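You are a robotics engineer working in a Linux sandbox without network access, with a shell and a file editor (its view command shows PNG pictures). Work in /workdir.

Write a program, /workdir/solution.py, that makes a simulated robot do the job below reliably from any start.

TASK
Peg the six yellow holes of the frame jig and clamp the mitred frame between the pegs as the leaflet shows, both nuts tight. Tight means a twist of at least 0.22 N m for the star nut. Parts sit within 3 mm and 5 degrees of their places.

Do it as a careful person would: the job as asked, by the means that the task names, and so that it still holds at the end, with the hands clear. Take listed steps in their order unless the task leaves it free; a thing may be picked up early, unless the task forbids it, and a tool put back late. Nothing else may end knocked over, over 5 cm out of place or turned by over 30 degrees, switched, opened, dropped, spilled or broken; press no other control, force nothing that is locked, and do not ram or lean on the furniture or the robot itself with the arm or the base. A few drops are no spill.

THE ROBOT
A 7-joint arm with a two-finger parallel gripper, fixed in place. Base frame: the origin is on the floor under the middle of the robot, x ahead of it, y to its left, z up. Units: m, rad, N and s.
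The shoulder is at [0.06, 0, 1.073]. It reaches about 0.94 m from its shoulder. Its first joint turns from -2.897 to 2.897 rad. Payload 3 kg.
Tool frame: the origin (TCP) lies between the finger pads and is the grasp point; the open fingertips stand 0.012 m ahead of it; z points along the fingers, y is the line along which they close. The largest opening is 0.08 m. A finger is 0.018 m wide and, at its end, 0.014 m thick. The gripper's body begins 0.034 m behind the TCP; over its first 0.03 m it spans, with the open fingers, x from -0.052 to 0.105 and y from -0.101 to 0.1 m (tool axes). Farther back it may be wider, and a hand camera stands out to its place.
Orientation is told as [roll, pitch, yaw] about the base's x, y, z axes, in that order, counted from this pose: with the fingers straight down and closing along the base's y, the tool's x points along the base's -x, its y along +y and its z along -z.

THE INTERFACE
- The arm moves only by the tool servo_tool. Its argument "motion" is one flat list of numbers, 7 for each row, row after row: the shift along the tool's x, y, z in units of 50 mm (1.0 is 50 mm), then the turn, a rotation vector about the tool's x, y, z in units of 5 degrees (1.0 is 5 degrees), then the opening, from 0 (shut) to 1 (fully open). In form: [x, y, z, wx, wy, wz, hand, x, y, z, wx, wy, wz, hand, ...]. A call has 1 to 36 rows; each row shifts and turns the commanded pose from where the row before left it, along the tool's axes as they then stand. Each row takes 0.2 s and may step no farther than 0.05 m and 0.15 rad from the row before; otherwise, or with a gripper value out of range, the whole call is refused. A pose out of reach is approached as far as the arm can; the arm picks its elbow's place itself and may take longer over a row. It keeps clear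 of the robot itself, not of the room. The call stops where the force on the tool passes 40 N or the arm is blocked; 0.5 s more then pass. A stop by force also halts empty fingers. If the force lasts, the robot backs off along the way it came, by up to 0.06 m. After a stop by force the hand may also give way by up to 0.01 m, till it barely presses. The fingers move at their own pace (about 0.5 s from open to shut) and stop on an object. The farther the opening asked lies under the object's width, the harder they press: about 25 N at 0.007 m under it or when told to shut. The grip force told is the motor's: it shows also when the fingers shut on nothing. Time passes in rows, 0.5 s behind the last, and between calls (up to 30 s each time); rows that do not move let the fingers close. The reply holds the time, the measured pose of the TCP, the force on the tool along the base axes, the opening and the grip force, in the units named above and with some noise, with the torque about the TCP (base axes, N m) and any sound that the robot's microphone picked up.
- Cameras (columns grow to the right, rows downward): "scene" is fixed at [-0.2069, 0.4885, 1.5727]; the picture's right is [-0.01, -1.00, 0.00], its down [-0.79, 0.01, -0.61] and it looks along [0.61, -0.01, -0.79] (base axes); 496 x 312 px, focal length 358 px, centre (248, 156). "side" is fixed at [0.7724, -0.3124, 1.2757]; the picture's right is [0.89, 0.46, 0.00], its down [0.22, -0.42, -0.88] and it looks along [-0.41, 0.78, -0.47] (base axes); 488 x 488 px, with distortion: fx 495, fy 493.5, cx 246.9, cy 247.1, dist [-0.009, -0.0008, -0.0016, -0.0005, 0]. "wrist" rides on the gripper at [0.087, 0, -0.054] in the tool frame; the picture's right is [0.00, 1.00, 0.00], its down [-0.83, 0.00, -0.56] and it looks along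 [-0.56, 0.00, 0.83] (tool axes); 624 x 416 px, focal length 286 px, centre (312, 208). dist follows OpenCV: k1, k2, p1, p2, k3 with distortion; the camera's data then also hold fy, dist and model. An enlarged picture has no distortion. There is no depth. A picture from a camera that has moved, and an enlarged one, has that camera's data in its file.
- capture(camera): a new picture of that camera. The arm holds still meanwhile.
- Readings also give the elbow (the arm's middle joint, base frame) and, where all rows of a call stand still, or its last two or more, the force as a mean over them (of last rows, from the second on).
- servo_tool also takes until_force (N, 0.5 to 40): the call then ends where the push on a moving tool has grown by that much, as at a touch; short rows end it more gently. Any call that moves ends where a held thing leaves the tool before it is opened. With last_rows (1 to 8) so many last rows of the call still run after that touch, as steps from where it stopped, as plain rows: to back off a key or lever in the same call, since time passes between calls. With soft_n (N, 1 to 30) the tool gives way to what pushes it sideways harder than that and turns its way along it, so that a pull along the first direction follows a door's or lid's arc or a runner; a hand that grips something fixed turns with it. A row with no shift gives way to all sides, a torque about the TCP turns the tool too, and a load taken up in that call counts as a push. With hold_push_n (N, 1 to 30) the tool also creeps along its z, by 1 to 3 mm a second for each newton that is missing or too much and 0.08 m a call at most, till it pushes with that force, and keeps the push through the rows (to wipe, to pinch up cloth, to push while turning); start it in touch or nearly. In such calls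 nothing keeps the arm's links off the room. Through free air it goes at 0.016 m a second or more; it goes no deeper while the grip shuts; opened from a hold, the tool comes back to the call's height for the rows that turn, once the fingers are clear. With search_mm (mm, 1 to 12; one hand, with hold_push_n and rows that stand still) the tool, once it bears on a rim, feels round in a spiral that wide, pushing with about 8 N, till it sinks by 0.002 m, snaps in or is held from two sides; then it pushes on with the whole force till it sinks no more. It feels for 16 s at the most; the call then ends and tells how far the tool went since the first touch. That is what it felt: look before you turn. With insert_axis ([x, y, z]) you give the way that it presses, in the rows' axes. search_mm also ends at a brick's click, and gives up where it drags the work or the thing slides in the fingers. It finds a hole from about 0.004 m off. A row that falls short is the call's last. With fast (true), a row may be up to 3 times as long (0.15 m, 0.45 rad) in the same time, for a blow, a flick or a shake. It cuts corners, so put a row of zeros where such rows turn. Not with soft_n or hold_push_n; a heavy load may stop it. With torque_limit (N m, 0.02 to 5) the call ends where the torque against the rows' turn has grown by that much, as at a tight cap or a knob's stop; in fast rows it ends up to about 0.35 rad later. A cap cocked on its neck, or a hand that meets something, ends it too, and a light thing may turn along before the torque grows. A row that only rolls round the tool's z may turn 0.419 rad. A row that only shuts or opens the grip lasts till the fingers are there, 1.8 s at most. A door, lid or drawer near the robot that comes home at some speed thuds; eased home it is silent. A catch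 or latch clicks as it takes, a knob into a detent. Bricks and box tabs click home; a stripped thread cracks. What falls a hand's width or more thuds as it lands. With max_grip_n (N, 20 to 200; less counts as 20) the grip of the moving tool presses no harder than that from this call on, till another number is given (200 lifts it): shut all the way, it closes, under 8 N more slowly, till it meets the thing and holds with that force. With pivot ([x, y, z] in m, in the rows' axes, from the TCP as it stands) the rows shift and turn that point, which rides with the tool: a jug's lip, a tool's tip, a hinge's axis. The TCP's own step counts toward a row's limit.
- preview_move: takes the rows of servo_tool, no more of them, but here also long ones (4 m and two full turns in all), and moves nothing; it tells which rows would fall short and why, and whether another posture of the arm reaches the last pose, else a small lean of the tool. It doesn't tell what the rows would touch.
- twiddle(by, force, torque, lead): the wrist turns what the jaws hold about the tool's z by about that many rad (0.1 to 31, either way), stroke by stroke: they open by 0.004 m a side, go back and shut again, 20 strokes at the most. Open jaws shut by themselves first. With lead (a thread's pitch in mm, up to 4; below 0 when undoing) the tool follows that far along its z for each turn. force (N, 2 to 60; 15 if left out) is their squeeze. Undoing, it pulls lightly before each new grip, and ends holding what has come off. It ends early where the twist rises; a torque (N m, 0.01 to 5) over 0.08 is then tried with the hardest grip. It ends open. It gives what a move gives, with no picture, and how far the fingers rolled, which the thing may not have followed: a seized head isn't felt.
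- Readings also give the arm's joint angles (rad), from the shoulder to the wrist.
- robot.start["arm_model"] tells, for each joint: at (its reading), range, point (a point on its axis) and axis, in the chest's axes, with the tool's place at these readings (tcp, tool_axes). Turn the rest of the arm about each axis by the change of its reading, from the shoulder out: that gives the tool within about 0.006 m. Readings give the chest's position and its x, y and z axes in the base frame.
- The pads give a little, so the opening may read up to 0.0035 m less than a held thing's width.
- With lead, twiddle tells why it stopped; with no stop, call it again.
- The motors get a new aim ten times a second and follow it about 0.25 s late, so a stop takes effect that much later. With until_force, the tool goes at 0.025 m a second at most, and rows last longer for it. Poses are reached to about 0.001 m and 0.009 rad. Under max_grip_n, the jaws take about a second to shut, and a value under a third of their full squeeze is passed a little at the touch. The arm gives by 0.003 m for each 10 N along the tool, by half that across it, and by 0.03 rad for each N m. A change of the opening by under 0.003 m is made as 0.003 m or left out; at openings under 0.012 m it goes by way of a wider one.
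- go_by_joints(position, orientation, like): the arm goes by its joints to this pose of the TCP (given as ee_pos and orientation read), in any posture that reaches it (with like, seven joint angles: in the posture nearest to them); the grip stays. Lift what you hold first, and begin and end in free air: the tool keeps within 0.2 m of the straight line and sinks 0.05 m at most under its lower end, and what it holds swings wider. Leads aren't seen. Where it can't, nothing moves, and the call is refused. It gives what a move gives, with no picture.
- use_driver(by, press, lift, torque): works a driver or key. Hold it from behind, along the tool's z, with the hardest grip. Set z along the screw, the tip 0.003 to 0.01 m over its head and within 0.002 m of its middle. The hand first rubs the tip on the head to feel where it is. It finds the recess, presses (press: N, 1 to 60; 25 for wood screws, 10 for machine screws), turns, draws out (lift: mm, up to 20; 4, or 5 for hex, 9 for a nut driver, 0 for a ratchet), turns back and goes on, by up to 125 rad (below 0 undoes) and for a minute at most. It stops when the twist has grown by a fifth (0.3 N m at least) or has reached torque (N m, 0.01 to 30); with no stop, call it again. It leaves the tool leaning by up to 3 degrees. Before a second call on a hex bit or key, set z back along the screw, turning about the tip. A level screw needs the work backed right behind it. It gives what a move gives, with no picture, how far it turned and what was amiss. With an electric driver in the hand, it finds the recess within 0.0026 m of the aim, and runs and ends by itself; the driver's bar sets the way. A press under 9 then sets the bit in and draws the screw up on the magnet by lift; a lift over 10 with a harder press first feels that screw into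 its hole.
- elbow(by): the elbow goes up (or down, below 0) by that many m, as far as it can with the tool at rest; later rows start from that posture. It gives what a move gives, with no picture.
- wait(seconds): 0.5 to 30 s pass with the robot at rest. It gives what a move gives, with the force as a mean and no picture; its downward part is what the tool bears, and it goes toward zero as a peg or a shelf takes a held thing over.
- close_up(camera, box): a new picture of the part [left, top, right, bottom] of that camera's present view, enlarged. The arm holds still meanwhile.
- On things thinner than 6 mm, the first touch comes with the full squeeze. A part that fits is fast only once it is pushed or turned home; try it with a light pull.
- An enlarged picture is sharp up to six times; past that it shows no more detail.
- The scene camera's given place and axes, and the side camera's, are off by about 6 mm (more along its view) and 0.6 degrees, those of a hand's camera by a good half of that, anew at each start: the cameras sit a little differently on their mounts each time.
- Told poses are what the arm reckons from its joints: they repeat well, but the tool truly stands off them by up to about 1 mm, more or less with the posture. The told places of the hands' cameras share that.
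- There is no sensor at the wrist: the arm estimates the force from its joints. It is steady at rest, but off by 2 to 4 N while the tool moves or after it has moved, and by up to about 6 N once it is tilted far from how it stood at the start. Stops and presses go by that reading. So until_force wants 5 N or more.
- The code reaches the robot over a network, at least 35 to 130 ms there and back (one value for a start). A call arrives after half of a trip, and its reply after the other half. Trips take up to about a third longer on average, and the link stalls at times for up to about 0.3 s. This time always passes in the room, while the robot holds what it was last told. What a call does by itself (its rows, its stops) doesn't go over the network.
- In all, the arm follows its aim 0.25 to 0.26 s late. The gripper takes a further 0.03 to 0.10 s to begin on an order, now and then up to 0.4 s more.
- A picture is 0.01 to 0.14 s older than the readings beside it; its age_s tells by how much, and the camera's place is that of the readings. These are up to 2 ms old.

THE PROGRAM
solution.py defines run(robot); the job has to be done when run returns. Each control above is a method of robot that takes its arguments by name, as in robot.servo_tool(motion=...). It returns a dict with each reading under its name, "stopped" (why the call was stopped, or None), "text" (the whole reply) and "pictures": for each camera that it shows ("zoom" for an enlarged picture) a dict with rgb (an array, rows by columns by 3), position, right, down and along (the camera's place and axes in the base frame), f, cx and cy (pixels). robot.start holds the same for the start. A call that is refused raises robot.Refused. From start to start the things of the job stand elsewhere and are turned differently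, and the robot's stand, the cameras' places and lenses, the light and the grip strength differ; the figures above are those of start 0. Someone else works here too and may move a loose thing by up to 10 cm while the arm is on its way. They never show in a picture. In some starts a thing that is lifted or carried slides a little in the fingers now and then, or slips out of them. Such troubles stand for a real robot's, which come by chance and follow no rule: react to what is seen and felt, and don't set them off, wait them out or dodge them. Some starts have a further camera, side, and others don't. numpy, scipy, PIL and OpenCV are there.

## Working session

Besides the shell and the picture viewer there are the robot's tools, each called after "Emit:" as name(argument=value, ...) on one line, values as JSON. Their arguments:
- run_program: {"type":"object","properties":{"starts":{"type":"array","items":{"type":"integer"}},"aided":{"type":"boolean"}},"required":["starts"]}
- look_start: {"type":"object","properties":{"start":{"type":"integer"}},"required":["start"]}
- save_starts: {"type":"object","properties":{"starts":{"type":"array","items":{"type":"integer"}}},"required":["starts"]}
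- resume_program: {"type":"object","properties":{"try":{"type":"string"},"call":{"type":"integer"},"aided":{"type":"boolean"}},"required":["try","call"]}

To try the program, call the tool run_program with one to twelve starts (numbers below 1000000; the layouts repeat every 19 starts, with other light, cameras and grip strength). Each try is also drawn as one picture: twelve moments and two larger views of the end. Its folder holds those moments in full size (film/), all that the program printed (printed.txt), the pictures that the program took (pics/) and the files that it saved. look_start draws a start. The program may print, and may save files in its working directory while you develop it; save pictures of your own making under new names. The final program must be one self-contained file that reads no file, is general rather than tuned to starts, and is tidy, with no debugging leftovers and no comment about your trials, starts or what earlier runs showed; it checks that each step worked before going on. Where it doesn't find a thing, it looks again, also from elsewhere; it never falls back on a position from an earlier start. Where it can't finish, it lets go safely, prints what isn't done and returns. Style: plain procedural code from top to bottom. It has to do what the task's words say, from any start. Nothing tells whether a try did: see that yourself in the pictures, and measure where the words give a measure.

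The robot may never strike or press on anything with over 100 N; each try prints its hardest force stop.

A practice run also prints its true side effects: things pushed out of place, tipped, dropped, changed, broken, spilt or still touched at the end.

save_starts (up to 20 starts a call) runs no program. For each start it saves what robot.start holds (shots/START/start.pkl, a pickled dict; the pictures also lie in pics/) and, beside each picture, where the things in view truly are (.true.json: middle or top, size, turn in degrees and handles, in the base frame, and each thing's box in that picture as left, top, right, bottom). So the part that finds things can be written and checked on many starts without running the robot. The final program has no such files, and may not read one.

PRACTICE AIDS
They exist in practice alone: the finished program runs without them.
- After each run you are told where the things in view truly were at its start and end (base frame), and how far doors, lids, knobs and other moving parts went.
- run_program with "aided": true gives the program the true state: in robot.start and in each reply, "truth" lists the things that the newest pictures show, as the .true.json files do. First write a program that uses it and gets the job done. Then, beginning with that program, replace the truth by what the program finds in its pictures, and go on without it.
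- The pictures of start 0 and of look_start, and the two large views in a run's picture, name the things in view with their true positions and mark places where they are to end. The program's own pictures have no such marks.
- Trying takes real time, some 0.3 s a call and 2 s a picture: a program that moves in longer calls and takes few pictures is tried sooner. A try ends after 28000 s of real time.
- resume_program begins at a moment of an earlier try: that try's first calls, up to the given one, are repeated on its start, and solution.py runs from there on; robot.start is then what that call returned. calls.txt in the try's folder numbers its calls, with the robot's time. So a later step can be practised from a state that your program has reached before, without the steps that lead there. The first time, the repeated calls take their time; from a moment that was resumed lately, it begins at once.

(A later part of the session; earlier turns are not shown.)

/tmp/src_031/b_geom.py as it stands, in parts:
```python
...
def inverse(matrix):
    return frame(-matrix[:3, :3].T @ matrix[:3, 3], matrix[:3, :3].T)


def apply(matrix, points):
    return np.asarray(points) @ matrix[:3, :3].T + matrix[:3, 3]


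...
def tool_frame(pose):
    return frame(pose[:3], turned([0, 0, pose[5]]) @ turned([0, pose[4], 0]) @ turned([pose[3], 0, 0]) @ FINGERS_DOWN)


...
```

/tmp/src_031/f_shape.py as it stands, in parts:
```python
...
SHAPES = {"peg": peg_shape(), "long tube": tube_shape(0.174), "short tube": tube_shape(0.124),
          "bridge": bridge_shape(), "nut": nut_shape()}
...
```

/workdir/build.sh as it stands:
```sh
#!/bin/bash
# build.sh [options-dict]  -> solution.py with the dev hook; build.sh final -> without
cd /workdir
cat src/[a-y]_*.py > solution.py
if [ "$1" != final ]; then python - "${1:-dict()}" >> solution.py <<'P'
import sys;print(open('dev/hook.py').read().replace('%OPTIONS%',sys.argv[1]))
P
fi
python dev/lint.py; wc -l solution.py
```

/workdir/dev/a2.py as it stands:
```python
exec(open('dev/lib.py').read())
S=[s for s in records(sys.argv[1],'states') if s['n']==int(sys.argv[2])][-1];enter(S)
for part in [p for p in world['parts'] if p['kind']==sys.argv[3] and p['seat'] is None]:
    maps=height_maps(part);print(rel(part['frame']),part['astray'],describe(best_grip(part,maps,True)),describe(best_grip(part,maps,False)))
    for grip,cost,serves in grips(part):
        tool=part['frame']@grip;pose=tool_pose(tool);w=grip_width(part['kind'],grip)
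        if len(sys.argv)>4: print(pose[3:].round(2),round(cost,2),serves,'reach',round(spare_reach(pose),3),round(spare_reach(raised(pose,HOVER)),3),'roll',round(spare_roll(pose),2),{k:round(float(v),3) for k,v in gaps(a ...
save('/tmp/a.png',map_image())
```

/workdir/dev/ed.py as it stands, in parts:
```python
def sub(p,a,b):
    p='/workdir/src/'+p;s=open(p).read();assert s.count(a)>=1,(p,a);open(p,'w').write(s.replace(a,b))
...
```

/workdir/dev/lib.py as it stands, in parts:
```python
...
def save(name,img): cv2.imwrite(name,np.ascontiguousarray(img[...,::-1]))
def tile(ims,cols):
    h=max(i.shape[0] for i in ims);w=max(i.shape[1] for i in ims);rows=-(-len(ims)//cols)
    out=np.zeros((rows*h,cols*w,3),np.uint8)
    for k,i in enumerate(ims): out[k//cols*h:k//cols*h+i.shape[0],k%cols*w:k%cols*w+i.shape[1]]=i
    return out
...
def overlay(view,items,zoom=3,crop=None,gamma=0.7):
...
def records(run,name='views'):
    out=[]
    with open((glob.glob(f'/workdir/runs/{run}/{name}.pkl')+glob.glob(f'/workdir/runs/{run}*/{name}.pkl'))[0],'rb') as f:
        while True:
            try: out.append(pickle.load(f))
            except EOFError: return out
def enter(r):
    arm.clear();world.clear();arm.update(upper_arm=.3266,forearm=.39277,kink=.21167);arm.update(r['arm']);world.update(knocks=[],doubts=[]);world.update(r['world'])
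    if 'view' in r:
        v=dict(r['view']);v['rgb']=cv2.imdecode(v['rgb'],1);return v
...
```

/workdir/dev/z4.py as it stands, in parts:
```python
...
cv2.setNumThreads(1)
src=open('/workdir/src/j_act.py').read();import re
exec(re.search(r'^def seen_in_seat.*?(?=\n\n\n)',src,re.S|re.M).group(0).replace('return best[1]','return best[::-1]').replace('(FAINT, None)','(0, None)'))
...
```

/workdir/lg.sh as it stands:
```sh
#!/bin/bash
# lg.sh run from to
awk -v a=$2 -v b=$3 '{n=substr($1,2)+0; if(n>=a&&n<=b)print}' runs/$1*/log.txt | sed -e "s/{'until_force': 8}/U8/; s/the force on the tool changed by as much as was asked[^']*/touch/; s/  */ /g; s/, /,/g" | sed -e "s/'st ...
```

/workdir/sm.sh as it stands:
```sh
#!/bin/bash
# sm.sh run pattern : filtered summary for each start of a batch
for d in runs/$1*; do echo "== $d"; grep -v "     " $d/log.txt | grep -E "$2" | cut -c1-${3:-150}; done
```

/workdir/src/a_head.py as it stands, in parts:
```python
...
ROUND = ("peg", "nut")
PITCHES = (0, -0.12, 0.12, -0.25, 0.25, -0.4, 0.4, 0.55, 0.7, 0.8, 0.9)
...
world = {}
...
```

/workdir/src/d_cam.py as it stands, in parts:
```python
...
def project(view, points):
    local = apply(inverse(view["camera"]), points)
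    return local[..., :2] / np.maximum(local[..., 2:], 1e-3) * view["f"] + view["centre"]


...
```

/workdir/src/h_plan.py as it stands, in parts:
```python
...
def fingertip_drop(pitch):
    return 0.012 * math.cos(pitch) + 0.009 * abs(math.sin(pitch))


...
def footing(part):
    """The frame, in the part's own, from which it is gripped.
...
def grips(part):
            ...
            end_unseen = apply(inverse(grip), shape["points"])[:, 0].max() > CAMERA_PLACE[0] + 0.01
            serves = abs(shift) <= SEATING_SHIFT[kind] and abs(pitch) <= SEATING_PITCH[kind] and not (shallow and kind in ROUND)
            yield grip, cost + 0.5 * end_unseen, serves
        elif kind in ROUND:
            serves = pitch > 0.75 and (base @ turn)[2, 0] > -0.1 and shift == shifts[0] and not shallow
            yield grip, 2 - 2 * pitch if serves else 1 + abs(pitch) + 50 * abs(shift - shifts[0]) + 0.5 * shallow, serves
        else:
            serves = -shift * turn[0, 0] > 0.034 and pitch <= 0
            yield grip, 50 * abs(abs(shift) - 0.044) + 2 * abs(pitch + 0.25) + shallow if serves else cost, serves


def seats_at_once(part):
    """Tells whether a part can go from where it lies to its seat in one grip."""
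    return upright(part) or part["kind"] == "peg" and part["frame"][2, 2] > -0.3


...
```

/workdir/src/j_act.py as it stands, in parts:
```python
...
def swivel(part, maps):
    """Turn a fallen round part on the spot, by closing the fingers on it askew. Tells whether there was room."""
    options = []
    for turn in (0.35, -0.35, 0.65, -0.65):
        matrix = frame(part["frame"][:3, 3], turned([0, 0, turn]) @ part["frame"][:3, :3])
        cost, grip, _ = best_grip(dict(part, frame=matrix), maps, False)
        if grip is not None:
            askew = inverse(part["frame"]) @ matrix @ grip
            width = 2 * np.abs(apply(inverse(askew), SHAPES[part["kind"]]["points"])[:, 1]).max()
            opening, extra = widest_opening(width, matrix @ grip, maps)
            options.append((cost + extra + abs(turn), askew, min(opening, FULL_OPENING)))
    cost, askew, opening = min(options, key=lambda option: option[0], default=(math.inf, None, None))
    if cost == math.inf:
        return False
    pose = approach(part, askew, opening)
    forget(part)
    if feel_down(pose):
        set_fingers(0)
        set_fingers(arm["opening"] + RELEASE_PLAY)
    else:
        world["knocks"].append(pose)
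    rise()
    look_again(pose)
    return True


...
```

Emit:
run_program(starts=[37,48,49,50,51,52,53,54,55,56,57,58])

```text
start 37: the program ran to its end; ended at 1016 s after 435 calls; force stops 0; side effects: none; picture: runs/050_start37/film.png
truly, at the start (base frame, m): locating peg middle [0.505, 0.235, 0.772], turned -90.0 degrees; locating peg middle [0.553, 0.235, 0.772], turned -90.0 degrees; locating peg middle [0.601, 0.235, 0.772], turned -90.0 degrees; locating peg middle [0.649, 0.235, 0.772], turned -90.0 degrees; locating peg middle [0.697, 0.235, 0.772], turned -90.0 degrees; locating peg middle [0.745, 0.235, 0.772], turned -90.0 degrees; long mitred tube middle [0.73, 0.281, 0.75], turned 1.0 degrees; long mitred tube middle [0.731, 0.339, 0.75], turned -11.0 degrees; short mitred tube middle [0.445, 0.301, 0.75], turned 96.0 degrees; short mitred tube middle [0.564, 0.309, 0.75], turned 1.0 degrees; clamp bridge middle [0.513, 0.061, 0.748], turned -21.0 degrees; clamp bridge middle [0.577, -0.212, 0.748], turned -55.0 degrees; star nut middle [0.692, -0.174, 0.751], turned 73.0 degrees; star nut middle [0.71, -0.26, 0.751], turned 8.0 degrees; pointed upright middle [0.572, -0.31, 0.752], turned -90.0 degrees; left fixture clamp lever middle [0.545, -0.461, 0.892], turned to 98.0 degrees (shut 0.0, open 98.0)
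truly, at the end (base frame, m): locating peg middle [0.57, 0.09, 0.788], turned -89.0 degrees; locating peg middle [0.72, -0.01, 0.788], turned -90.0 degrees; locating peg middle [0.57, -0.01, 0.788], turned -89.0 degrees; locating peg middle [0.67, 0.14, 0.788], turned -90.0 degrees; locating peg middle [0.62, -0.06, 0.788], turned -90.0 degrees; locating peg middle [0.72, 0.09, 0.788], turned -90.0 degrees; long mitred tube middle [0.698, 0.041, 0.79], turned 90.0 degrees; long mitred tube middle [0.592, 0.04, 0.79], turned -90.0 degrees; short mitred tube middle [0.645, 0.118, 0.79], turned -180.0 degrees; short mitred tube middle [0.645, -0.037, 0.79], turned 1.0 degrees; clamp bridge middle [0.645, 0.08, 0.808], turned -90.0 degrees; clamp bridge middle [0.645, 0.0, 0.808], turned -90.0 degrees; star nut middle [0.645, 0.0, 0.827], turned 43.0 degrees; star nut middle [0.645, 0.08, 0.827], turned -15.0 degrees; leaflet middle [0.947, 0.121, 0.873], turned -94.0 degrees; pointed upright middle [0.572, -0.31, 0.752], turned -90.0 degrees
truly, parts that move: left fixture clamp lever turns from 0 (shut) to 98 (open) degrees: 98 at the start, 98 to 98 on the way, 98 at the end; left fixture clamp plunger slides from -1 (shut) to 14 (open) mm: 12.1 at the start, 12.1 to 12.1 on the way, 12.1 at the end
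The frame is clamped in the jig and both nuts are tight.

start 48: the program ran to its end; ended at 759 s after 299 calls; force stops 0; side effects: none; picture: runs/050_start48/film.png
truly, at the start (base frame, m): locating peg middle [0.156, 0.559, 0.772], turned -45.0 degrees; locating peg middle [0.19, 0.593, 0.772], turned -45.0 degrees; locating peg middle [0.223, 0.626, 0.772], turned -45.0 degrees; locating peg middle [0.257, 0.66, 0.772], turned -45.0 degrees; locating peg middle [0.291, 0.694, 0.772], turned -45.0 degrees; locating peg middle [0.325, 0.728, 0.772], turned -45.0 degrees; long mitred tube middle [0.328, 0.825, 0.75], turned 49.0 degrees; long mitred tube middle [0.201, 0.805, 0.75], turned 54.0 degrees; short mitred tube middle [0.147, 0.641, 0.75], turned 51.0 degrees; short mitred tube middle [0.068, 0.664, 0.75], turned 29.0 degrees; clamp bridge middle [0.517, 0.302, 0.748], turned 20.0 degrees; clamp bridge middle [0.582, 0.494, 0.748], turned -140.0 degrees; star nut middle [0.562, 0.429, 0.751], turned -82.0 degrees; star nut middle [0.571, 0.348, 0.751], turned -40.0 degrees; left fixture clamp lever middle [0.676, 0.095, 0.892], turned to 98.0 degrees (shut 0.0, open 98.0); left fixture clamp plunger middle [0.716, 0.112, 0.892], slid to 0.0121 (shut -0.001, open 0.014)
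truly, at the end (base frame, m): locating peg middle [0.339, 0.608, 0.788], turned -47.0 degrees; locating peg middle [0.481, 0.537, 0.788], turned -45.0 degrees; locating peg middle [0.375, 0.431, 0.788], turned -50.0 degrees; locating peg middle [0.41, 0.608, 0.788], turned -45.0 degrees; locating peg middle [0.446, 0.431, 0.788], turned -45.0 degrees; locating peg middle [0.304, 0.502, 0.788], turned -46.0 degrees; long mitred tube middle [0.355, 0.483, 0.79], turned -45.0 degrees; long mitred tube middle [0.428, 0.558, 0.79], turned 135.0 degrees; short mitred tube middle [0.447, 0.465, 0.79], turned 46.0 degrees; short mitred tube middle [0.337, 0.574, 0.79], turned -135.0 degrees; clamp bridge middle [0.363, 0.548, 0.808], turned 135.0 degrees; clamp bridge middle [0.42, 0.492, 0.808], turned -45.0 degrees; star nut middle [0.421, 0.491, 0.827], turned -154.0 degrees; star nut middle [0.364, 0.548, 0.827], turned -84.0 degrees; leaflet middle [0.62, 0.714, 0.873], turned -60.0 degrees; pointed upright middle [0.589, 0.221, 0.752], turned -45.0 degrees
truly, parts that move: left fixture clamp lever turns from 0 (shut) to 98 (open) degrees: 98 at the start, 98 to 98 on the way, 98 at the end; left fixture clamp plunger slides from -1 (shut) to 14 (open) mm: 12.1 at the start, 12.1 to 12.1 on the way, 12.1 at the end
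Trying again: the peg slipped out of the fingers.
The frame is clamped in the jig and both nuts are tight.

start 49: the program ran to its end; ended at 711 s after 276 calls; force stops 0; side effects: none; picture: runs/050_start49/film.png
truly, at the start (base frame, m): locating peg middle [0.226, 0.488, 0.772], turned -45.0 degrees; locating peg middle [0.26, 0.522, 0.772], turned -45.0 degrees; locating peg middle [0.294, 0.556, 0.772], turned -45.0 degrees; locating peg middle [0.328, 0.59, 0.772], turned -45.0 degrees; locating peg middle [0.362, 0.624, 0.772], turned -45.0 degrees; locating peg middle [0.396, 0.658, 0.772], turned -45.0 degrees; long mitred tube middle [0.552, 0.577, 0.75], turned -52.0 degrees; long mitred tube middle [0.345, 0.749, 0.75], turned 69.0 degrees; short mitred tube middle [0.269, 0.384, 0.75], turned 152.0 degrees; short mitred tube middle [0.144, 0.56, 0.75], turned 178.0 degrees; clamp bridge middle [0.744, 0.363, 0.748], turned -179.0 degrees; clamp bridge middle [0.418, 0.295, 0.748], turned -128.0 degrees; star nut middle [0.672, 0.454, 0.751], turned -37.0 degrees; star nut middle [0.606, 0.345, 0.751], turned -29.0 degrees
truly, at the end (base frame, m): locating peg middle [0.552, 0.467, 0.788], turned -45.0 degrees; locating peg middle [0.481, 0.538, 0.788], turned -45.0 degrees; locating peg middle [0.41, 0.538, 0.788], turned -45.0 degrees; locating peg middle [0.375, 0.431, 0.788], turned -45.0 degrees; locating peg middle [0.445, 0.361, 0.788], turned -45.0 degrees; locating peg middle [0.516, 0.361, 0.788], turned -44.0 degrees; long mitred tube middle [0.426, 0.412, 0.79], turned -45.0 degrees; long mitred tube middle [0.5, 0.486, 0.79], turned 135.0 degrees; short mitred tube middle [0.518, 0.394, 0.79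], turned 45.0 degrees; short mitred tube middle [0.409, 0.503, 0.79], turned -135.0 degrees; clamp bridge middle [0.435, 0.477, 0.808], turned 135.0 degrees; clamp bridge middle [0.491, 0.421, 0.808], turned -45.0 degrees; star nut middle [0.435, 0.477, 0.827], turned -90.0 degrees; star nut middle [0.491, 0.421, 0.827], turned -86.0 degrees; leaflet middle [0.657, 0.751, 0.873], turned -42.0 degrees; pointed upright middle [0.659, 0.15, 0.752], turned -45.0 degrees
truly, parts that move: left fixture clamp lever turns from 0 (shut) to 98 (open) degrees: 98 at the start, 98 to 98 on the way, 98 at the end; left fixture clamp plunger slides from -1 (shut) to 14 (open) mm: 12.1 at the start, 12.1 to 12.1 on the way, 12.1 at the end
Trying again: the long tube is not where it was.
The frame is clamped in the jig and both nuts are tight.

start 50: the program ran to its end; ended at 698 s after 252 calls; force stops 0; side effects: none; picture: runs/050_start50/film.png
truly, at the start (base frame, m): locating peg middle [0.191, 0.523, 0.772], turned -45.0 degrees; locating peg middle [0.225, 0.557, 0.772], turned -45.0 degrees; locating peg middle [0.259, 0.591, 0.772], turned -45.0 degrees; locating peg middle [0.293, 0.625, 0.772], turned -45.0 degrees; locating peg middle [0.327, 0.659, 0.772], turned -45.0 degrees; locating peg middle [0.361, 0.693, 0.772], turned -45.0 degrees; long mitred tube middle [0.273, 0.775, 0.75], turned -103.0 degrees; long mitred tube middle [0.428, 0.704, 0.75], turned -52.0 degrees; short mitred tube middle [0.136, 0.616, 0.75], turned 46.0 degrees; short mitred tube middle [0.095, 0.645, 0.75], turned 43.0 degrees; clamp bridge middle [0.563, 0.287, 0.748], turned 37.0 degrees; clamp bridge middle [0.349, 0.297, 0.748], turned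 -154.0 degrees; star nut middle [0.625, 0.445, 0.751], turned -50.0 degrees; star nut middle [0.629, 0.348, 0.751], turned 152.0 degrees
truly, at the end (base frame, m): locating peg middle [0.375, 0.573, 0.788], turned -44.0 degrees; locating peg middle [0.516, 0.502, 0.788], turned -45.0 degrees; locating peg middle [0.481, 0.396, 0.788], turned -44.0 degrees; locating peg middle [0.339, 0.467, 0.788], turned -45.0 degrees; locating peg middle [0.446, 0.573, 0.788], turned -44.0 degrees; locating peg middle [0.41, 0.396, 0.788], turned -45.0 degrees; long mitred tube middle [0.465, 0.522, 0.79], turned 135.0 degrees; long mitred tube middle [0.39, 0.447, 0.79], turned -45.0 degrees; short mitred tube middle [0.482, 0.429, 0.79], turned 45.0 degrees; short mitred tube middle [0.373, 0.539, 0.79], turned -135.0 degrees; clamp bridge middle [0.399, 0.512, 0.808], turned 135.0 degrees; clamp bridge middle [0.456, 0.456, 0.808], turned 135.0 degrees; star nut middle [0.456, 0.456, 0.827], turned -91.0 degrees; star nut middle [0.4, 0.513, 0.827], turned 91.0 degrees; leaflet middle [0.709, 0.691, 0.873], turned -41.0 degrees
truly, parts that move: left fixture clamp lever turns from 0 (shut) to 98 (open) degrees: 98 at the start, 98 to 98 on the way, 98 at the end; left fixture clamp plunger slides from -1 (shut) to 14 (open) mm: 12.1 at the start, 12.1 to 12.1 on the way, 12.1 at the end
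The frame is clamped in the jig and both nuts are tight.

start 51: the program ran to its end; ended at 701 s after 248 calls; force stops 0; side effects: none; picture: runs/050_start51/film.png
truly, at the start (base frame, m): locating peg middle [0.191, 0.453, 0.772], turned -45.0 degrees; locating peg middle [0.225, 0.486, 0.772], turned -45.0 degrees; locating peg middle [0.259, 0.52, 0.772], turned -45.0 degrees; locating peg middle [0.293, 0.554, 0.772], turned -45.0 degrees; locating peg middle [0.327, 0.588, 0.772], turned -45.0 degrees; locating peg middle [0.361, 0.622, 0.772], turned -45.0 degrees; long mitred tube middle [0.344, 0.697, 0.75], turned 42.0 degrees; long mitred tube middle [0.294, 0.748, 0.75], turned 42.0 degrees; short mitred tube middle [0.185, 0.577, 0.75], turned 64.0 degrees; short mitred tube middle [0.095, 0.572, 0.75], turned 42.0 degrees; clamp bridge middle [0.561, 0.205, 0.748], turned -147.0 degrees; clamp bridge middle [0.676, 0.386, 0.748], turned -152.0 degrees; star nut middle [0.598, 0.305, 0.751], turned -72.0 degrees; star nut middle [0.643, 0.231, 0.751], turned -39.0 degrees; pointed upright middle [0.624, 0.115, 0.752], turned -45.0 degrees; pointed upright middle [0.666, 0.072, 0.752], turned -45.0 degrees
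truly, at the end (base frame, m): locating peg middle [0.446, 0.502, 0.788], turned -45.0 degrees; locating peg middle [0.481, 0.325, 0.788], turned -45.0 degrees; locating peg middle [0.375, 0.502, 0.788], turned -44.0 degrees; locating peg middle [0.41, 0.325, 0.788], turned -45.0 degrees; locating peg middle [0.516, 0.432, 0.788], turned -45.0 degrees; locating peg middle [0.339, 0.396, 0.788], turned -45.0 degrees; long mitred tube middle [0.391, 0.377, 0.79], turned -45.0 degrees; long mitred tube middle [0.465, 0.451, 0.79], turned 135.0 degrees; short mitred tube middle [0.482, 0.359, 0.79], turned 45.0 degrees; short mitred tube middle [0.373, 0.468, 0.79], turned -135.0 degrees; clamp bridge middle [0.4, 0.442, 0.808], turned -45.0 degrees; clamp bridge middle [0.456, 0.386, 0.808], turned 135.0 degrees; star nut middle [0.4, 0.442, 0.827], turned -91.0 degrees; star nut middle [0.456, 0.385, 0.827], turned -96.0 degrees; leaflet middle [0.606, 0.744, 0.873], turned -44.0 degrees; pointed upright middle [0.624, 0.115, 0.752], turned -45.0 degrees
truly, parts that move: left fixture clamp lever turns from 0 (shut) to 98 (open) degrees: 98 at the start, 98 to 98 on the way, 98 at the end; left fixture clamp plunger slides from -1 (shut) to 14 (open) mm: 12.1 at the start, 12.1 to 12.1 on the way, 12.1 at the end
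The frame is clamped in the jig and both nuts are tight.

start 52: the program ran to its end; ended at 784 s after 305 calls; force stops 1, the hardest at 40 N; side effects: none; picture: runs/050_start52/film.png
truly, at the start (base frame, m): locating peg middle [0.405, 0.085, 0.772], turned -90.0 degrees; locating peg middle [0.453, 0.085, 0.772], turned -90.0 degrees; locating peg middle [0.501, 0.085, 0.772], turned -90.0 degrees; locating peg middle [0.549, 0.085, 0.772], turned -90.0 degrees; locating peg middle [0.597, 0.085, 0.772], turned -90.0 degrees; locating peg middle [0.645, 0.085, 0.772], turned -90.0 degrees; long mitred tube middle [0.635, 0.133, 0.75], turned 0.0 degrees; long mitred tube middle [0.597, 0.184, 0.75], turned -4.0 degrees; short mitred tube middle [0.403, -0.003, 0.75], turned -126.0 degrees; short mitred tube middle [0.445, 0.178, 0.75], turned -88.0 degrees; clamp bridge middle [0.455, -0.338, 0.748], turned -10.0 degrees; clamp bridge middle [0.685, -0.288, 0.748], turned 18.0 degrees; star nut middle [0.513, -0.302, 0.751], turned -81.0 degrees; star nut middle [0.603, -0.35, 0.751], turned -112.0 degrees; grill rod middle [0.45, 0.275, 0.76], turned 0.0 degrees; grill rod middle [0.45, 0.315, 0.76], turned 0.0 degrees
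truly, at the end (base frame, m): locating peg middle [0.47, -0.16, 0.788], turned -91.0 degrees; locating peg middle [0.57, -0.01, 0.788], turned -90.0 degrees; locating peg middle [0.62, -0.16, 0.788], turned -90.0 degrees; locating peg middle [0.62, -0.06, 0.788], turned -90.0 degrees; locating peg middle [0.52, -0.21, 0.788], turned -92.0 degrees; locating peg middle [0.47, -0.06, 0.788], turned -90.0 degrees; long mitred tube middle [0.598, -0.11, 0.79], turned 90.0 degrees; long mitred tube middle [0.492, -0.11, 0.79], turned -90.0 degrees; short mitred tube middle [0.545, -0.187, 0.79], turned 0.0 degrees; short mitred tube middle [0.545, -0.033, 0.79], turned 179.0 degrees; clamp bridge middle [0.545, -0.149, 0.808], turned -90.0 degrees; clamp bridge middle [0.545, -0.069, 0.808], turned 90.0 degrees; star nut middle [0.545, -0.07, 0.827], turned -130.0 degrees; star nut middle [0.545, -0.15, 0.827], turned -136.0 degrees; leaflet middle [0.878, -0.028, 0.873], turned -88.0 degrees; pointed upright middle [0.473, -0.46, 0.752], turned -90.0 degrees
truly, parts that move: welding arm turns from 0 (shut) to 50 (open) degrees: 0 at the start, 0 to 0 on the way, 0 at the end; left fixture clamp plunger slides from -1 (shut) to 14 (open) mm: 12.1 at the start, 12.1 to 12.1 on the way, 12.1 at the end; left fixture clamp lever turns from 0 (shut) to 98 (open) degrees: 98 at the start, 98 to 98 on the way, 98 at the end
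Trying again: the peg slipped out of the fingers.
The frame is clamped in the jig and both nuts are tight.

start 53: the program ran to its end; ended at 758 s after 276 calls; force stops 0; side effects: none; picture: runs/050_start53/film.png
truly, at the start (base frame, m): locating peg middle [0.156, 0.417, 0.772], turned -45.0 degrees; locating peg middle [0.19, 0.451, 0.772], turned -45.0 degrees; locating peg middle [0.223, 0.485, 0.772], turned -45.0 degrees; locating peg middle [0.257, 0.519, 0.772], turned -45.0 degrees; locating peg middle [0.291, 0.553, 0.772], turned -45.0 degrees; locating peg middle [0.325, 0.587, 0.772], turned -45.0 degrees; long mitred tube middle [0.243, 0.574, 0.75], turned 48.0 degrees; long mitred tube middle [0.183, 0.654, 0.75], turned -126.0 degrees; short mitred tube middle [0.267, 0.322, 0.75], turned -34.0 degrees; short mitred tube middle [0.369, 0.699, 0.75], turned 157.0 degrees; clamp bridge middle [0.393, 0.151, 0.748], turned 45.0 degrees; clamp bridge middle [0.724, 0.234, 0.748], turned -137.0 degrees; star nut middle [0.474, 0.214, 0.751], turned -139.0 degrees; star nut middle [0.572, 0.242, 0.751], turned -171.0 degrees; leaflet middle [0.634, 0.528, 0.873], turned -44.0 degrees
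truly, at the end (base frame, m): locating peg middle [0.304, 0.361, 0.788], turned -45.0 degrees; locating peg middle [0.446, 0.29, 0.788], turned -45.0 degrees; locating peg middle [0.375, 0.29, 0.788], turned -45.0 degrees; locating peg middle [0.481, 0.396, 0.788], turned -46.0 degrees; locating peg middle [0.339, 0.467, 0.788], turned -44.0 degrees; locating peg middle [0.41, 0.467, 0.788], turned -45.0 degrees; long mitred tube middle [0.429, 0.416, 0.79], turned 136.0 degrees; long mitred tube middle [0.355, 0.341, 0.79], turned -45.0 degrees; short mitred tube middle [0.447, 0.324, 0.79], turned 45.0 degrees; short mitred tube middle [0.338, 0.433, 0.79], turned -135.0 degrees; clamp bridge middle [0.42, 0.35, 0.808], turned 135.0 degrees; clamp bridge middle [0.364, 0.406, 0.808], turned -45.0 degrees; star nut middle [0.421, 0.35, 0.827], turned 150.0 degrees; star nut middle [0.364, 0.407, 0.827], turned 155.0 degrees; leaflet middle [0.634, 0.528, 0.873], turned -44.0 degrees; pointed upright middle [0.589, 0.08, 0.752], turned -45.0 degrees
truly, parts that move: left fixture clamp lever turns from 0 (shut) to 98 (open) degrees: 98 at the start, 98 to 98 on the way, 98 at the end; welding arm turns from 0 (shut) to 50 (open) degrees: 0 at the start, 0 to 0 on the way, 0 at the end; left fixture clamp plunger slides from -1 (shut) to 14 (open) mm: 12.1 at the start, 12.1 to 12.1 on the way, 12.1 at the end
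The frame is clamped in the jig and both nuts are tight.

start 54: the program ran to its end; ended at 682 s after 262 calls; force stops 0; side effects: none; picture: runs/050_start54/film.png
truly, at the start (base frame, m): locating peg middle [0.156, 0.488, 0.772], turned -45.0 degrees; locating peg middle [0.19, 0.522, 0.772], turned -45.0 degrees; locating peg middle [0.223, 0.556, 0.772], turned -45.0 degrees; locating peg middle [0.257, 0.59, 0.772], turned -45.0 degrees; locating peg middle [0.291, 0.624, 0.772], turned -45.0 degrees; locating peg middle [0.325, 0.658, 0.772], turned -45.0 degrees; long mitred tube middle [0.269, 0.67, 0.75], turned 48.0 degrees; long mitred tube middle [0.23, 0.767, 0.75], turned -133.0 degrees; short mitred tube middle [0.126, 0.54, 0.75], turned 48.0 degrees; short mitred tube middle [0.125, 0.635, 0.75], turned -154.0 degrees; clamp bridge middle [0.302, 0.314, 0.748], turned -117.0 degrees; clamp bridge middle [0.454, 0.207, 0.748], turned -96.0 degrees; star nut middle [0.566, 0.312, 0.751], turned -46.0 degrees; star nut middle [0.654, 0.382, 0.751], turned -124.0 degrees; left fixture clamp lever middle [0.676, 0.024, 0.892], turned to 98.0 degrees (shut 0.0, open 98.0); pointed upright middle [0.589, 0.15, 0.752], turned -45.0 degrees
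truly, at the end (base frame, m): locating peg middle [0.375, 0.361, 0.788], turned -43.0 degrees; locating peg middle [0.339, 0.538, 0.788], turned -46.0 degrees; locating peg middle [0.304, 0.431, 0.788], turned -45.0 degrees; locating peg middle [0.41, 0.538, 0.788], turned -45.0 degrees; locating peg middle [0.481, 0.467, 0.788], turned -45.0 degrees; locating peg middle [0.446, 0.361, 0.788], turned -45.0 degrees; long mitred tube middle [0.429, 0.486, 0.79], turned 136.0 degrees; long mitred tube middle [0.355, 0.412, 0.79], turned -45.0 degrees; short mitred tube middle [0.447, 0.394, 0.79], turned 45.0 degrees; short mitred tube middle [0.338, 0.504, 0.79], turned -135.0 degrees; clamp bridge middle [0.421, 0.42, 0.808], turned -45.0 degrees; clamp bridge middle [0.364, 0.477, 0.808], turned -45.0 degrees; star nut middle [0.364, 0.477, 0.827], turned -87.0 degrees; star nut middle [0.421, 0.421, 0.827], turned -149.0 degrees; leaflet middle [0.55, 0.697, 0.873], turned -41.0 degrees; pointed upright middle [0.589, 0.15, 0.752], turned -45.0 degrees
truly, parts that move: left fixture clamp lever turns from 0 (shut) to 98 (open) degrees: 98 at the start, 98 to 98 on the way, 98 at the end; left fixture clamp plunger slides from -1 (shut) to 14 (open) mm: 12.1 at the start, 12.1 to 12.1 on the way, 12.1 at the end
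The frame is clamped in the jig and both nuts are tight.

start 55: the program ran to its end; ended at 760 s after 304 calls; force stops 0; side effects: none; picture: runs/050_start55/film.png
truly, at the start (base frame, m): locating peg middle [0.262, 0.453, 0.772], turned -45.0 degrees; locating peg middle [0.296, 0.486, 0.772], turned -45.0 degrees; locating peg middle [0.33, 0.52, 0.772], turned -45.0 degrees; locating peg middle [0.363, 0.554, 0.772], turned -45.0 degrees; locating peg middle [0.397, 0.588, 0.772], turned -45.0 degrees; locating peg middle [0.431, 0.622, 0.772], turned -45.0 degrees; long mitred tube middle [0.703, 0.432, 0.75], turned 92.0 degrees; long mitred tube middle [0.346, 0.644, 0.75], turned -122.0 degrees; short mitred tube middle [0.6, 0.582, 0.75], turned 124.0 degrees; short mitred tube middle [0.175, 0.536, 0.75], turned 46.0 degrees; clamp bridge middle [0.323, 0.372, 0.748], turned 98.0 degrees; clamp bridge middle [0.576, 0.203, 0.748], turned -164.0 degrees; star nut middle [0.632, 0.26, 0.751], turned 174.0 degrees; star nut middle [0.723, 0.295, 0.751], turned -62.0 degrees
truly, at the end (base frame, m): locating peg middle [0.41, 0.396, 0.788], turned -45.0 degrees; locating peg middle [0.481, 0.325, 0.788], turned -45.0 degrees; locating peg middle [0.516, 0.502, 0.788], turned -45.0 degrees; locating peg middle [0.587, 0.432, 0.788], turned -46.0 degrees; locating peg middle [0.552, 0.325, 0.788], turned -45.0 degrees; locating peg middle [0.445, 0.502, 0.788], turned -45.0 degrees; long mitred tube middle [0.535, 0.451, 0.79], turned 135.0 degrees; long mitred tube middle [0.461, 0.376, 0.79], turned -45.0 degrees; short mitred tube middle [0.444, 0.469, 0.79], turned -135.0 degrees; short mitred tube middle [0.553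, 0.36, 0.79], turned 45.0 degrees; clamp bridge middle [0.47, 0.442, 0.808], turned 135.0 degrees; clamp bridge middle [0.527, 0.386, 0.808], turned 135.0 degrees; star nut middle [0.527, 0.385, 0.827], turned 151.0 degrees; star nut middle [0.47, 0.442, 0.827], turned -88.0 degrees; leaflet middle [0.682, 0.727, 0.873], turned -48.0 degrees; pointed upright middle [0.695, 0.115, 0.752], turned -45.0 degrees
truly, parts that move: left fixture clamp lever turns from 0 (shut) to 98 (open) degrees: 98 at the start, 98 to 98 on the way, 98 at the end; left fixture clamp plunger slides from -1 (shut) to 14 (open) mm: 12.1 at the start, 12.1 to 12.1 on the way, 12.1 at the end
Trying again: the long tube is not where it was.
Trying again: the long tube would not go into its place.
The frame is clamped in the jig and both nuts are tight.

start 56: the program ran to its end; ended at 823 s after 336 calls; force stops 1, the hardest at 40 N; side effects: none; picture: runs/050_start56/film.png
truly, at the start (base frame, m): locating peg middle [0.505, 0.235, 0.772], turned -90.0 degrees; locating peg middle [0.553, 0.235, 0.772], turned -90.0 degrees; locating peg middle [0.601, 0.235, 0.772], turned -90.0 degrees; locating peg middle [0.649, 0.235, 0.772], turned -90.0 degrees; locating peg middle [0.697, 0.235, 0.772], turned -90.0 degrees; locating peg middle [0.745, 0.235, 0.772], turned -90.0 degrees; long mitred tube middle [0.73, 0.281, 0.75], turned 1.0 degrees; long mitred tube middle [0.731, 0.339, 0.75], turned -11.0 degrees; short mitred tube middle [0.444, 0.301, 0.75], turned 96.0 degrees; short mitred tube middle [0.564, 0.309, 0.75], turned 1.0 degrees; clamp bridge middle [0.512, 0.061, 0.748], turned -21.0 degrees; clamp bridge middle [0.577, -0.212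, 0.748], turned -55.0 degrees; star nut middle [0.692, -0.174, 0.751], turned 73.0 degrees; star nut middle [0.71, -0.26, 0.751], turned 8.0 degrees; grill rod middle [0.55, 0.425, 0.76], turned 0.0 degrees; grill rod middle [0.55, 0.465, 0.76], turned 0.0 degrees
truly, at the end (base frame, m): locating peg middle [0.57, 0.09, 0.788], turned -90.0 degrees; locating peg middle [0.72, 0.09, 0.788], turned -90.0 degrees; locating peg middle [0.67, 0.14, 0.788], turned -90.0 degrees; locating peg middle [0.57, -0.01, 0.788], turned -90.0 degrees; locating peg middle [0.72, -0.01, 0.788], turned -91.0 degrees; locating peg middle [0.62, -0.06, 0.788], turned -90.0 degrees; long mitred tube middle [0.698, 0.04, 0.79], turned 90.0 degrees; long mitred tube middle [0.593, 0.04, 0.79], turned -90.0 degrees; short mitred tube middle [0.645, 0.118, 0.79], turned -180.0 degrees; short mitred tube middle [0.645, -0.037, 0.79], turned 0.0 degrees; clamp bridge middle [0.644, 0.0, 0.808], turned -90.0 degrees; clamp bridge middle [0.645, 0.081, 0.808], turned -90.0 degrees; star nut middle [0.645, 0.0, 0.827], turned 45.0 degrees; star nut middle [0.645, 0.08, 0.827], turned -17.0 degrees; leaflet middle [0.947, 0.121, 0.873], turned -94.0 degrees; pointed upright middle [0.573, -0.31, 0.752], turned -90.0 degrees
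truly, parts that move: left fixture clamp lever turns from 0 (shut) to 98 (open) degrees: 98 at the start, 98 to 98 on the way, 98 at the end; left fixture clamp plunger slides from -1 (shut) to 14 (open) mm: 12.1 at the start, 12.1 to 12.1 on the way, 12.1 at the end
Trying again: the nut is not where it was.
The frame is clamped in the jig and both nuts are tight.

start 57: the program ran to its end; ended at 748 s after 254 calls; force stops 0; side effects: none; picture: runs/050_start57/film.png
truly, at the start (base frame, m): locating peg middle [0.226, 0.488, 0.772], turned -45.0 degrees; locating peg middle [0.26, 0.522, 0.772], turned -45.0 degrees; locating peg middle [0.294, 0.556, 0.772], turned -45.0 degrees; locating peg middle [0.328, 0.59, 0.772], turned -45.0 degrees; locating peg middle [0.362, 0.624, 0.772], turned -45.0 degrees; locating peg middle [0.396, 0.658, 0.772], turned -45.0 degrees; long mitred tube middle [0.461, 0.684, 0.75], turned 133.0 degrees; long mitred tube middle [0.321, 0.763, 0.75], turned 36.0 degrees; short mitred tube middle [0.259, 0.613, 0.75], turned 46.0 degrees; short mitred tube middle [0.165, 0.628, 0.75], turned 51.0 degrees; clamp bridge middle [0.504, 0.245, 0.748], turned -119.0 degrees; clamp bridge middle [0.577, 0.161, 0.748], turned -21.0 degrees; star nut middle [0.633, 0.364, 0.751], turned -34.0 degrees; star nut middle [0.695, 0.306, 0.751], turned -74.0 degrees; grill rod middle [0.124, 0.654, 0.76], turned 45.0 degrees
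truly, at the end (base frame, m): locating peg middle [0.375, 0.431, 0.788], turned -45.0 degrees; locating peg middle [0.445, 0.361, 0.788], turned -45.0 degrees; locating peg middle [0.481, 0.538, 0.788], turned -45.0 degrees; locating peg middle [0.41, 0.538, 0.788], turned -47.0 degrees; locating peg middle [0.552, 0.467, 0.788], turned -45.0 degrees; locating peg middle [0.516, 0.361, 0.788], turned -44.0 degrees; long mitred tube middle [0.5, 0.487, 0.79], turned 135.0 degrees; long mitred tube middle [0.426, 0.412, 0.79], turned -45.0 degrees; short mitred tube middle [0.518, 0.394, 0.79], turned 45.0 degrees; short mitred tube middle [0.408, 0.504, 0.79], turned -135.0 degrees; clamp bridge middle [0.434, 0.478, 0.808], turned -45.0 degrees; clamp bridge middle [0.492, 0.421, 0.808], turned -45.0 degrees; star nut middle [0.491, 0.421, 0.827], turned -30.0 degrees; star nut middle [0.435, 0.477, 0.827], turned -90.0 degrees; leaflet middle [0.672, 0.722, 0.873], turned -49.0 degrees; pointed upright middle [0.659, 0.15, 0.752], turned -45.0 degrees
truly, parts that move: left fixture clamp lever turns from 0 (shut) to 98 (open) degrees: 98 at the start, 98 to 98 on the way, 98 at the end; left fixture clamp plunger slides from -1 (shut) to 14 (open) mm: 12.1 at the start, 12.1 to 12.1 on the way, 12.1 at the end
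The frame is clamped in the jig and both nuts are tight.

start 58: the program ran to its end; ended at 2422 s after 1347 calls; force stops 0; side effects: none; picture: runs/050_start58/film.png
truly, at the start (base frame, m): locating peg middle [0.262, 0.382, 0.772], turned -45.0 degrees; locating peg middle [0.296, 0.416, 0.772], turned -45.0 degrees; locating peg middle [0.33, 0.45, 0.772], turned -45.0 degrees; locating peg middle [0.363, 0.484, 0.772], turned -45.0 degrees; locating peg middle [0.397, 0.518, 0.772], turned -45.0 degrees; locating peg middle [0.431, 0.552, 0.772], turned -45.0 degrees; long mitred tube middle [0.363, 0.566, 0.75], turned 46.0 degrees; long mitred tube middle [0.307, 0.606, 0.75], turned -151.0 degrees; short mitred tube middle [0.231, 0.445, 0.75], turned 52.0 degrees; short mitred tube middle [0.168, 0.475, 0.75], turned -127.0 degrees; clamp bridge middle [0.628, 0.485, 0.748], turned -170.0 degrees; clamp bridge middle [0.452, 0.155, 0.748], turned 30.0 degrees; star nut middle [0.564, 0.177, 0.751], turned -161.0 degrees; star nut middle [0.747, 0.25, 0.751], turned -10.0 degrees; grill rod middle [0.159, 0.548, 0.76], turned 45.0 degrees; grill rod middle [0.131, 0.576, 0.76], turned 45.0 degrees
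truly, at the end (base frame, m): locating peg middle [0.552, 0.255, 0.788], turned -45.0 degrees; locating peg middle [0.446, 0.431, 0.788], turned -44.0 degrees; locating peg middle [0.41, 0.325, 0.788], turned -44.0 degrees; locating peg middle [0.516, 0.432, 0.788], turned -45.0 degrees; locating peg middle [0.587, 0.361, 0.788], turned -45.0 degrees; locating peg middle [0.393, 0.459, 0.753], turned -47.0 degrees; long mitred tube middle [0.363, 0.566, 0.75], turned 46.0 degrees; long mitred tube middle [0.307, 0.606, 0.75], turned -151.0 degrees; short mitred tube middle [0.231, 0.445, 0.75], turned 52.0 degrees; short mitred tube middle [0.168, 0.475, 0.75], turned -127.0 degrees; clamp bridge middle [0.628, 0.485, 0.748], turned -170.0 degrees; clamp bridge middle [0.452, 0.155, 0.748], turned 30.0 degrees; star nut middle [0.564, 0.177, 0.751], turned -161.0 degrees; star nut middle [0.747, 0.25, 0.751], turned -10.0 degrees; leaflet middle [0.752, 0.584, 0.873], turned -44.0 degrees; pointed upright middle [0.695, 0.044, 0.752], turned -45.0 degrees
truly, parts that move: left fixture clamp lever turns from 0 (shut) to 98 (open) degrees: 98 at the start, 98 to 98 on the way, 98 at the end; left fixture clamp plunger slides from -1 (shut) to 14 (open) mm: 12.1 at the start, 12.1 to 12.1 on the way, 12.1 at the end
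Trying again: the peg slipped out of the fingers.
Trying again: there is no way to grip a peg.
Trying again: there is no way to grip a peg.
Trying again: there is no way to grip a peg.
Trying again: there is no way to grip a peg.
Trying again: a peg is missing.
Trying again: there is no way to grip a peg.
Trying again: the peg is not where it was.
Trying again: a peg is missing.
Trying again: there is no way to grip a peg.
Trying again: the peg is not where it was.
Trying again: there is no way to grip a peg.
Trying again: a peg is missing.
Trying again: there is no way to grip a peg.
Trying again: a peg is missing.
Trying again: there is no way to grip a peg.
Trying again: there is no way to grip a peg.
Trying again: there is no way to grip a peg.
Not done: 5 of 6 pegs are seen in place; 0 of 2 long tubes are seen in place; 0 of 2 short tubes are seen in place; 0 of 2 bridges are seen in place; 0 of 2 nuts are seen in place.
```

```bash
cd /workdir && ./sm.sh 050_start58 "TROUBLE|FALLEN|FOUND|PICK|PUT|STROKE|SWIV" 170 | sed -n 1,30p; ls runs/050_start58/film | head -20; cat > /tmp/t4.py <<'E'
exec(open('dev/lib.py').read())
run=sys.argv[1];a,b=int(sys.argv[2]),int(sys.argv[3]);pt=np.array(eval(sys.argv[4]))/1000
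ims=[]
for r in [r for r in records(run) if a<=r['n']<=b][:6]:
    v=enter(r);u=project(v,apply(world['jig'],pt)[None])[0]
    ims.append(overlay(v,[],2,(u[0],u[1],100)))
save('/tmp/a.png',tile(ims,3))
E
```

```text
== runs/050_start58
[20 t24] PICK peg (-194.8 4.1 -8.2 0 0 0) grip (0 0 13 0 0 135) 0.041
[33 t44] PICK peg (-194.8 52 -8.2 0 0 0) grip (0 0 13 0 0 135) 0.041
[46 t61] PICK peg (-194.8 -91.8 -8.1 0 0 0) grip (0 0 13 0 0 135) 0.041
[60 t84] PICK peg (-194.8 -139.8 -8.2 0 0 0) grip (0 0 13 0 0 135) 0.041
[73 t99] PICK peg (-194.8 100 -8.2 0 0 0) grip (0 0 13 0 0 135) 0.041
[81 t111] TROUBLE the peg slipped out of the fingers
[98 t141] FALLEN peg 5 0.56 (-155.7 9.1 -28 -76.4 74.9 65.9) -0.15  4s
[128 t194] FALLEN peg 5 0.5 (56.2 82.6 10.4 105.6 52.2 -88.2) -0.18  4s
[159 t245] FALLEN peg 5 0.61 (-166 9.1 -26.8 72.2 71.3 -68.3) -0.06  4s
[191 t301] FALLEN peg 5 0.45 (151.5 -68.8 -12.6 1.1 78.5 -0.8) 0.2  4s
[191 t301] SWIVEL False
[191 t301] TROUBLE there is no way to grip a peg
[197 t316] FOUND peg (-156 9.2 -27.5 -68 70.1 68) 0.0 
[197 t316] PICK peg (-195 -43.9 -8.3 0 0 0) grip (0 0 13 0 0 15) 0.04100000000000001
[211 t340] SWIVEL False
[211 t340] TROUBLE there is no way to grip a peg
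[227 t370] FALLEN peg 5 0.49 (69.2 -155 -15.8 11.1 72.4 -15.6) 0.29  4s
[257 t424] FALLEN peg 5 0.49 (-108.1 31.3 9 29.5 89.3 -28.2) -0.05  4s
[287 t475] FALLEN peg 5 0.46 (-164.7 10 -16.6 85.8 82 -59.1) -0.34  4s
[317 t530] FALLEN peg 5 0.49 (150.9 -67.8 -7.9 2.2 105 -2.9) -0.26  4s
[317 t530] TROUBLE there is no way to grip a peg
[333 t565] FALLEN peg 5 0.45 (136.9 15.2 -31.1 63.6 59.3 -77.6) 0.2  4s
[364 t622] FALLEN peg 5 0.5 (111.1 -26.5 9.3 -104 5.2 139.5) 0.29  4s
[395 t674] FALLEN peg 5 0.5 (-164.8 6.7 -14 96.6 88.7 -53.8) -0.53  4s
[427 t729] FALLEN peg 5 0.49 (138.1 -0.1 -13.2 0 179.9 -3.2) -1.0  4s
[427 t729] SWIVEL False
[427 t729] TROUBLE there is no way to grip a peg
[443 t764] FALLEN peg 5 0.43 (137.2 13.9 -29.3 -71.8 69.6 69) -0.03  4s
[473 t819] FALLEN peg 5 0.49 (-107.8 31.2 9.2 28.1 88.2 -27.4) -0.02  4s
00_0s.png
01_50s.png
02_99s.png
03_218s.png
04_345s.png
05_540s.png
06_749s.png
07_926s.png
08_1162s.png
09_1596s.png
10_1972s.png
11_2422s.png
```

```bash
cd /workdir && python /tmp/t4.py 050_start58 88 98 "[-156,9,-27]"; ./lg.sh 050_start58 73 82 200 | cut -c1-150
```

```text
[73 t99] CHECK peg 3 True (0.1 0.2 0.1 0 0 0) [np.float64(0.95),np.float64(0.89)] 
[73 t99] NEXT peg real 140
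[73 t99] PICK peg (-194.8 100 -8.2 0 0 0) grip (0 0 13 0 0 135) 0.041
[74 t99] servo 13 [0.4309,0.5511,0.8337] [0.0,0.002,1.569] F [-0.9,0.8,-1.8] T [-0.04,0.09,0.01] o 0.0406 J [0.96,0.66,0.02,1.75,-0.02,0.73,-0.57] 
[75 t102] CONFIRM peg 1 True (0.1 0 0 0 0 0) 0.89 [1. 0.8]
[76 t102] servo 1 [0.4313,0.5514,0.8246] [-0.002,0.002,1.569] F [-1.4,1.4,-1.0] T [-0.11,0.04,0.04] o 0.0406 J [0.96,0.68,0.02,1.75,-0.03,0.72,-0.57] 
[77 t103] servo 10 U8 [0.4314,0.5513,0.7836] [-0.002,0.002,1.568] F [-0.3,-1.8,-0.1] T [0.09,0.13,0.03] o 0.0406 J [0.97,0.76,0.01,1.73,-0.01,0.66,-0.
[78 t106] servo 1 [0.4314,0.5514,0.7835] [0.0,0.001,1.569] F [-0.4,-1.6,-0.1] T [0.08,0.15,0.03] o 0.0248 J [0.97,0.76,0.01,1.73,-0.01,0.66,-0.58] 
[79 t107] servo 3 [0.4312,0.5503,0.8336] [0.0,0.003,1.567] F [0.6,0.8,-2.3] T [-0.12,0.33,-0.04] o 0.0248 J [0.96,0.66,0.02,1.75,-0.02,0.73,-0.58] 
[80 t108] servo 13 [0.3761,0.3641,0.8442] [-0.002,-0.003,1.569] F [-1.7,0.8,-1.5] T [-0.17,-0.02,0.01] o 0.0 J [0.83,0.23,0.02,2.46,-0.01,0.44,-0.71] 
[81 t110] servo 2 [0.3761,0.3641,0.8444] [-0.002,-0.002,1.569] F [-1.8,-0.2,-1.5] T [-0.06,-0.04,0.03] o 0.0 J [0.83,0.23,0.02,2.46,-0.01,0.44,-0.7] 
[81 t111] TROUBLE the peg slipped out of the fingers
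[82 t111] servo 3 [0.3756,0.3639,0.8946] [-0.002,-0.002,1.567] F [-1.8,0.8,-2.9] T [-0.09,-0.08,0.03] o 0.0 J [0.83,0.1,0.03,2.46,-0.0,0.57,-0.71] 
[82 t112] LOOK AGAIN
```

View /tmp/a.png

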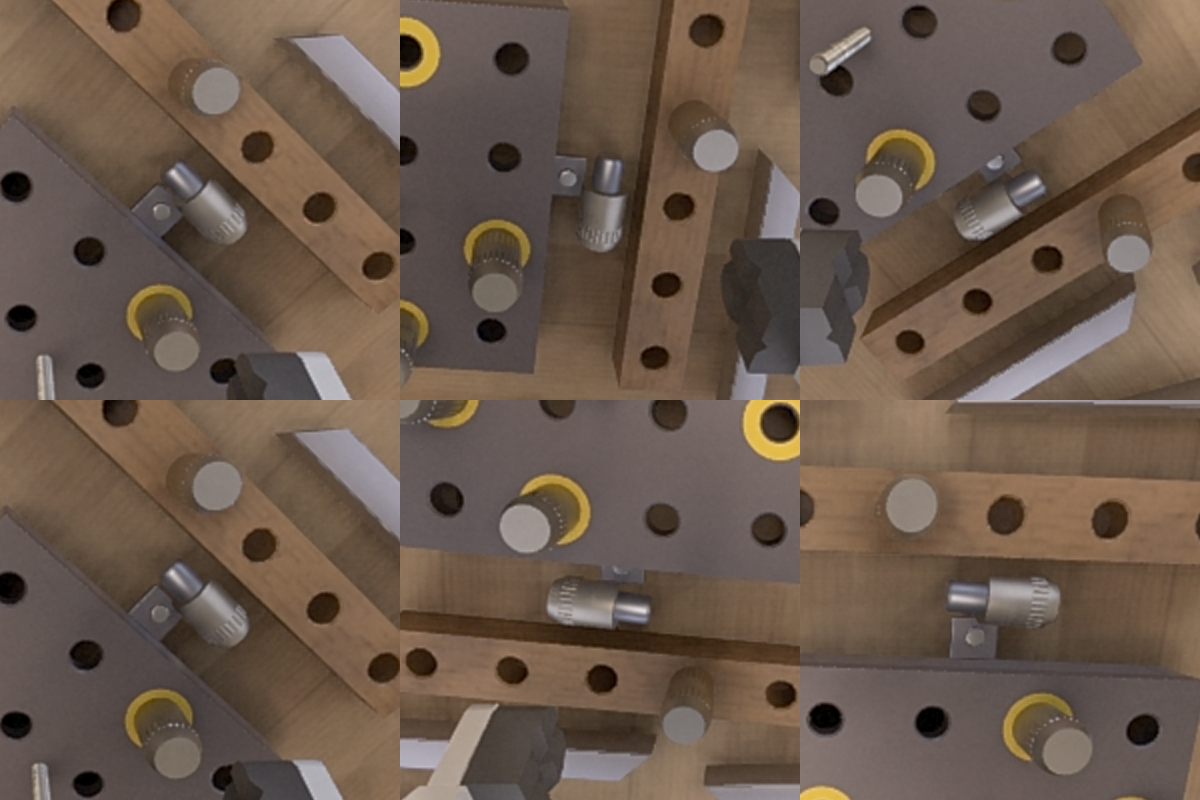

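```bash
cd /workdir && cat > /tmp/e.py <<'E'
exec(open('dev/ed.py').read())
sub('h_plan.py','''def seats_at_once(part):''','''def end_grips(part):
    """The ways to hold a round part that lies on its side by its two flat ends; they serve only to move it."""
    base = footing(part)
    lowest = apply(inverse(base), SHAPES[part["kind"]]["points"])[:, 2].min()
    for turn, pitch in itertools.product((math.pi / 2, -math.pi / 2), PITCHES) if abs(part["frame"][2, 2]) < 0.3 else ():
        yield base @ tool_frame([0, 0, max(0, lowest + fingertip_drop(pitch) + 0.003), 0, pitch, turn]), 2 + abs(pitch), False


def seats_at_once(part):''')
sub('h_plan.py','''            yield grip, 50 * abs(abs(shift) - 0.044) + 2 * abs(pitch + 0.25) + shallow if serves else cost, serves
''','''            yield grip, 50 * abs(abs(shift) - 0.044) + 2 * abs(pitch + 0.25) + shallow if serves else cost, serves
    if kind in ROUND:
        yield from end_grips(part)
''')
sub('j_act.py','''        if grip is not None:
            askew''','''        if grip is not None and abs(grip[2, 1]) < 0.5:
            askew''')
E
python /tmp/e.py; python dev/a2.py 050_start58 211 peg; ./build.sh "dict(resume=('050_start58',211),stop='long tube')"; grep NEXT runs/050_start58/log.txt | sed -n 6,10p
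```

```text
[-156.     9.2  -27.5  -68.    70.1   68. ] False NONE c2.2 s-2 p0.00 o68
2147 solution.py
[73 t99] NEXT peg real 140
[191 t301] NEXT peg real 384
[191 t301] NEXT peg real 384
[197 t316] NEXT peg real 401
[197 t316] NEXT peg real 401
```

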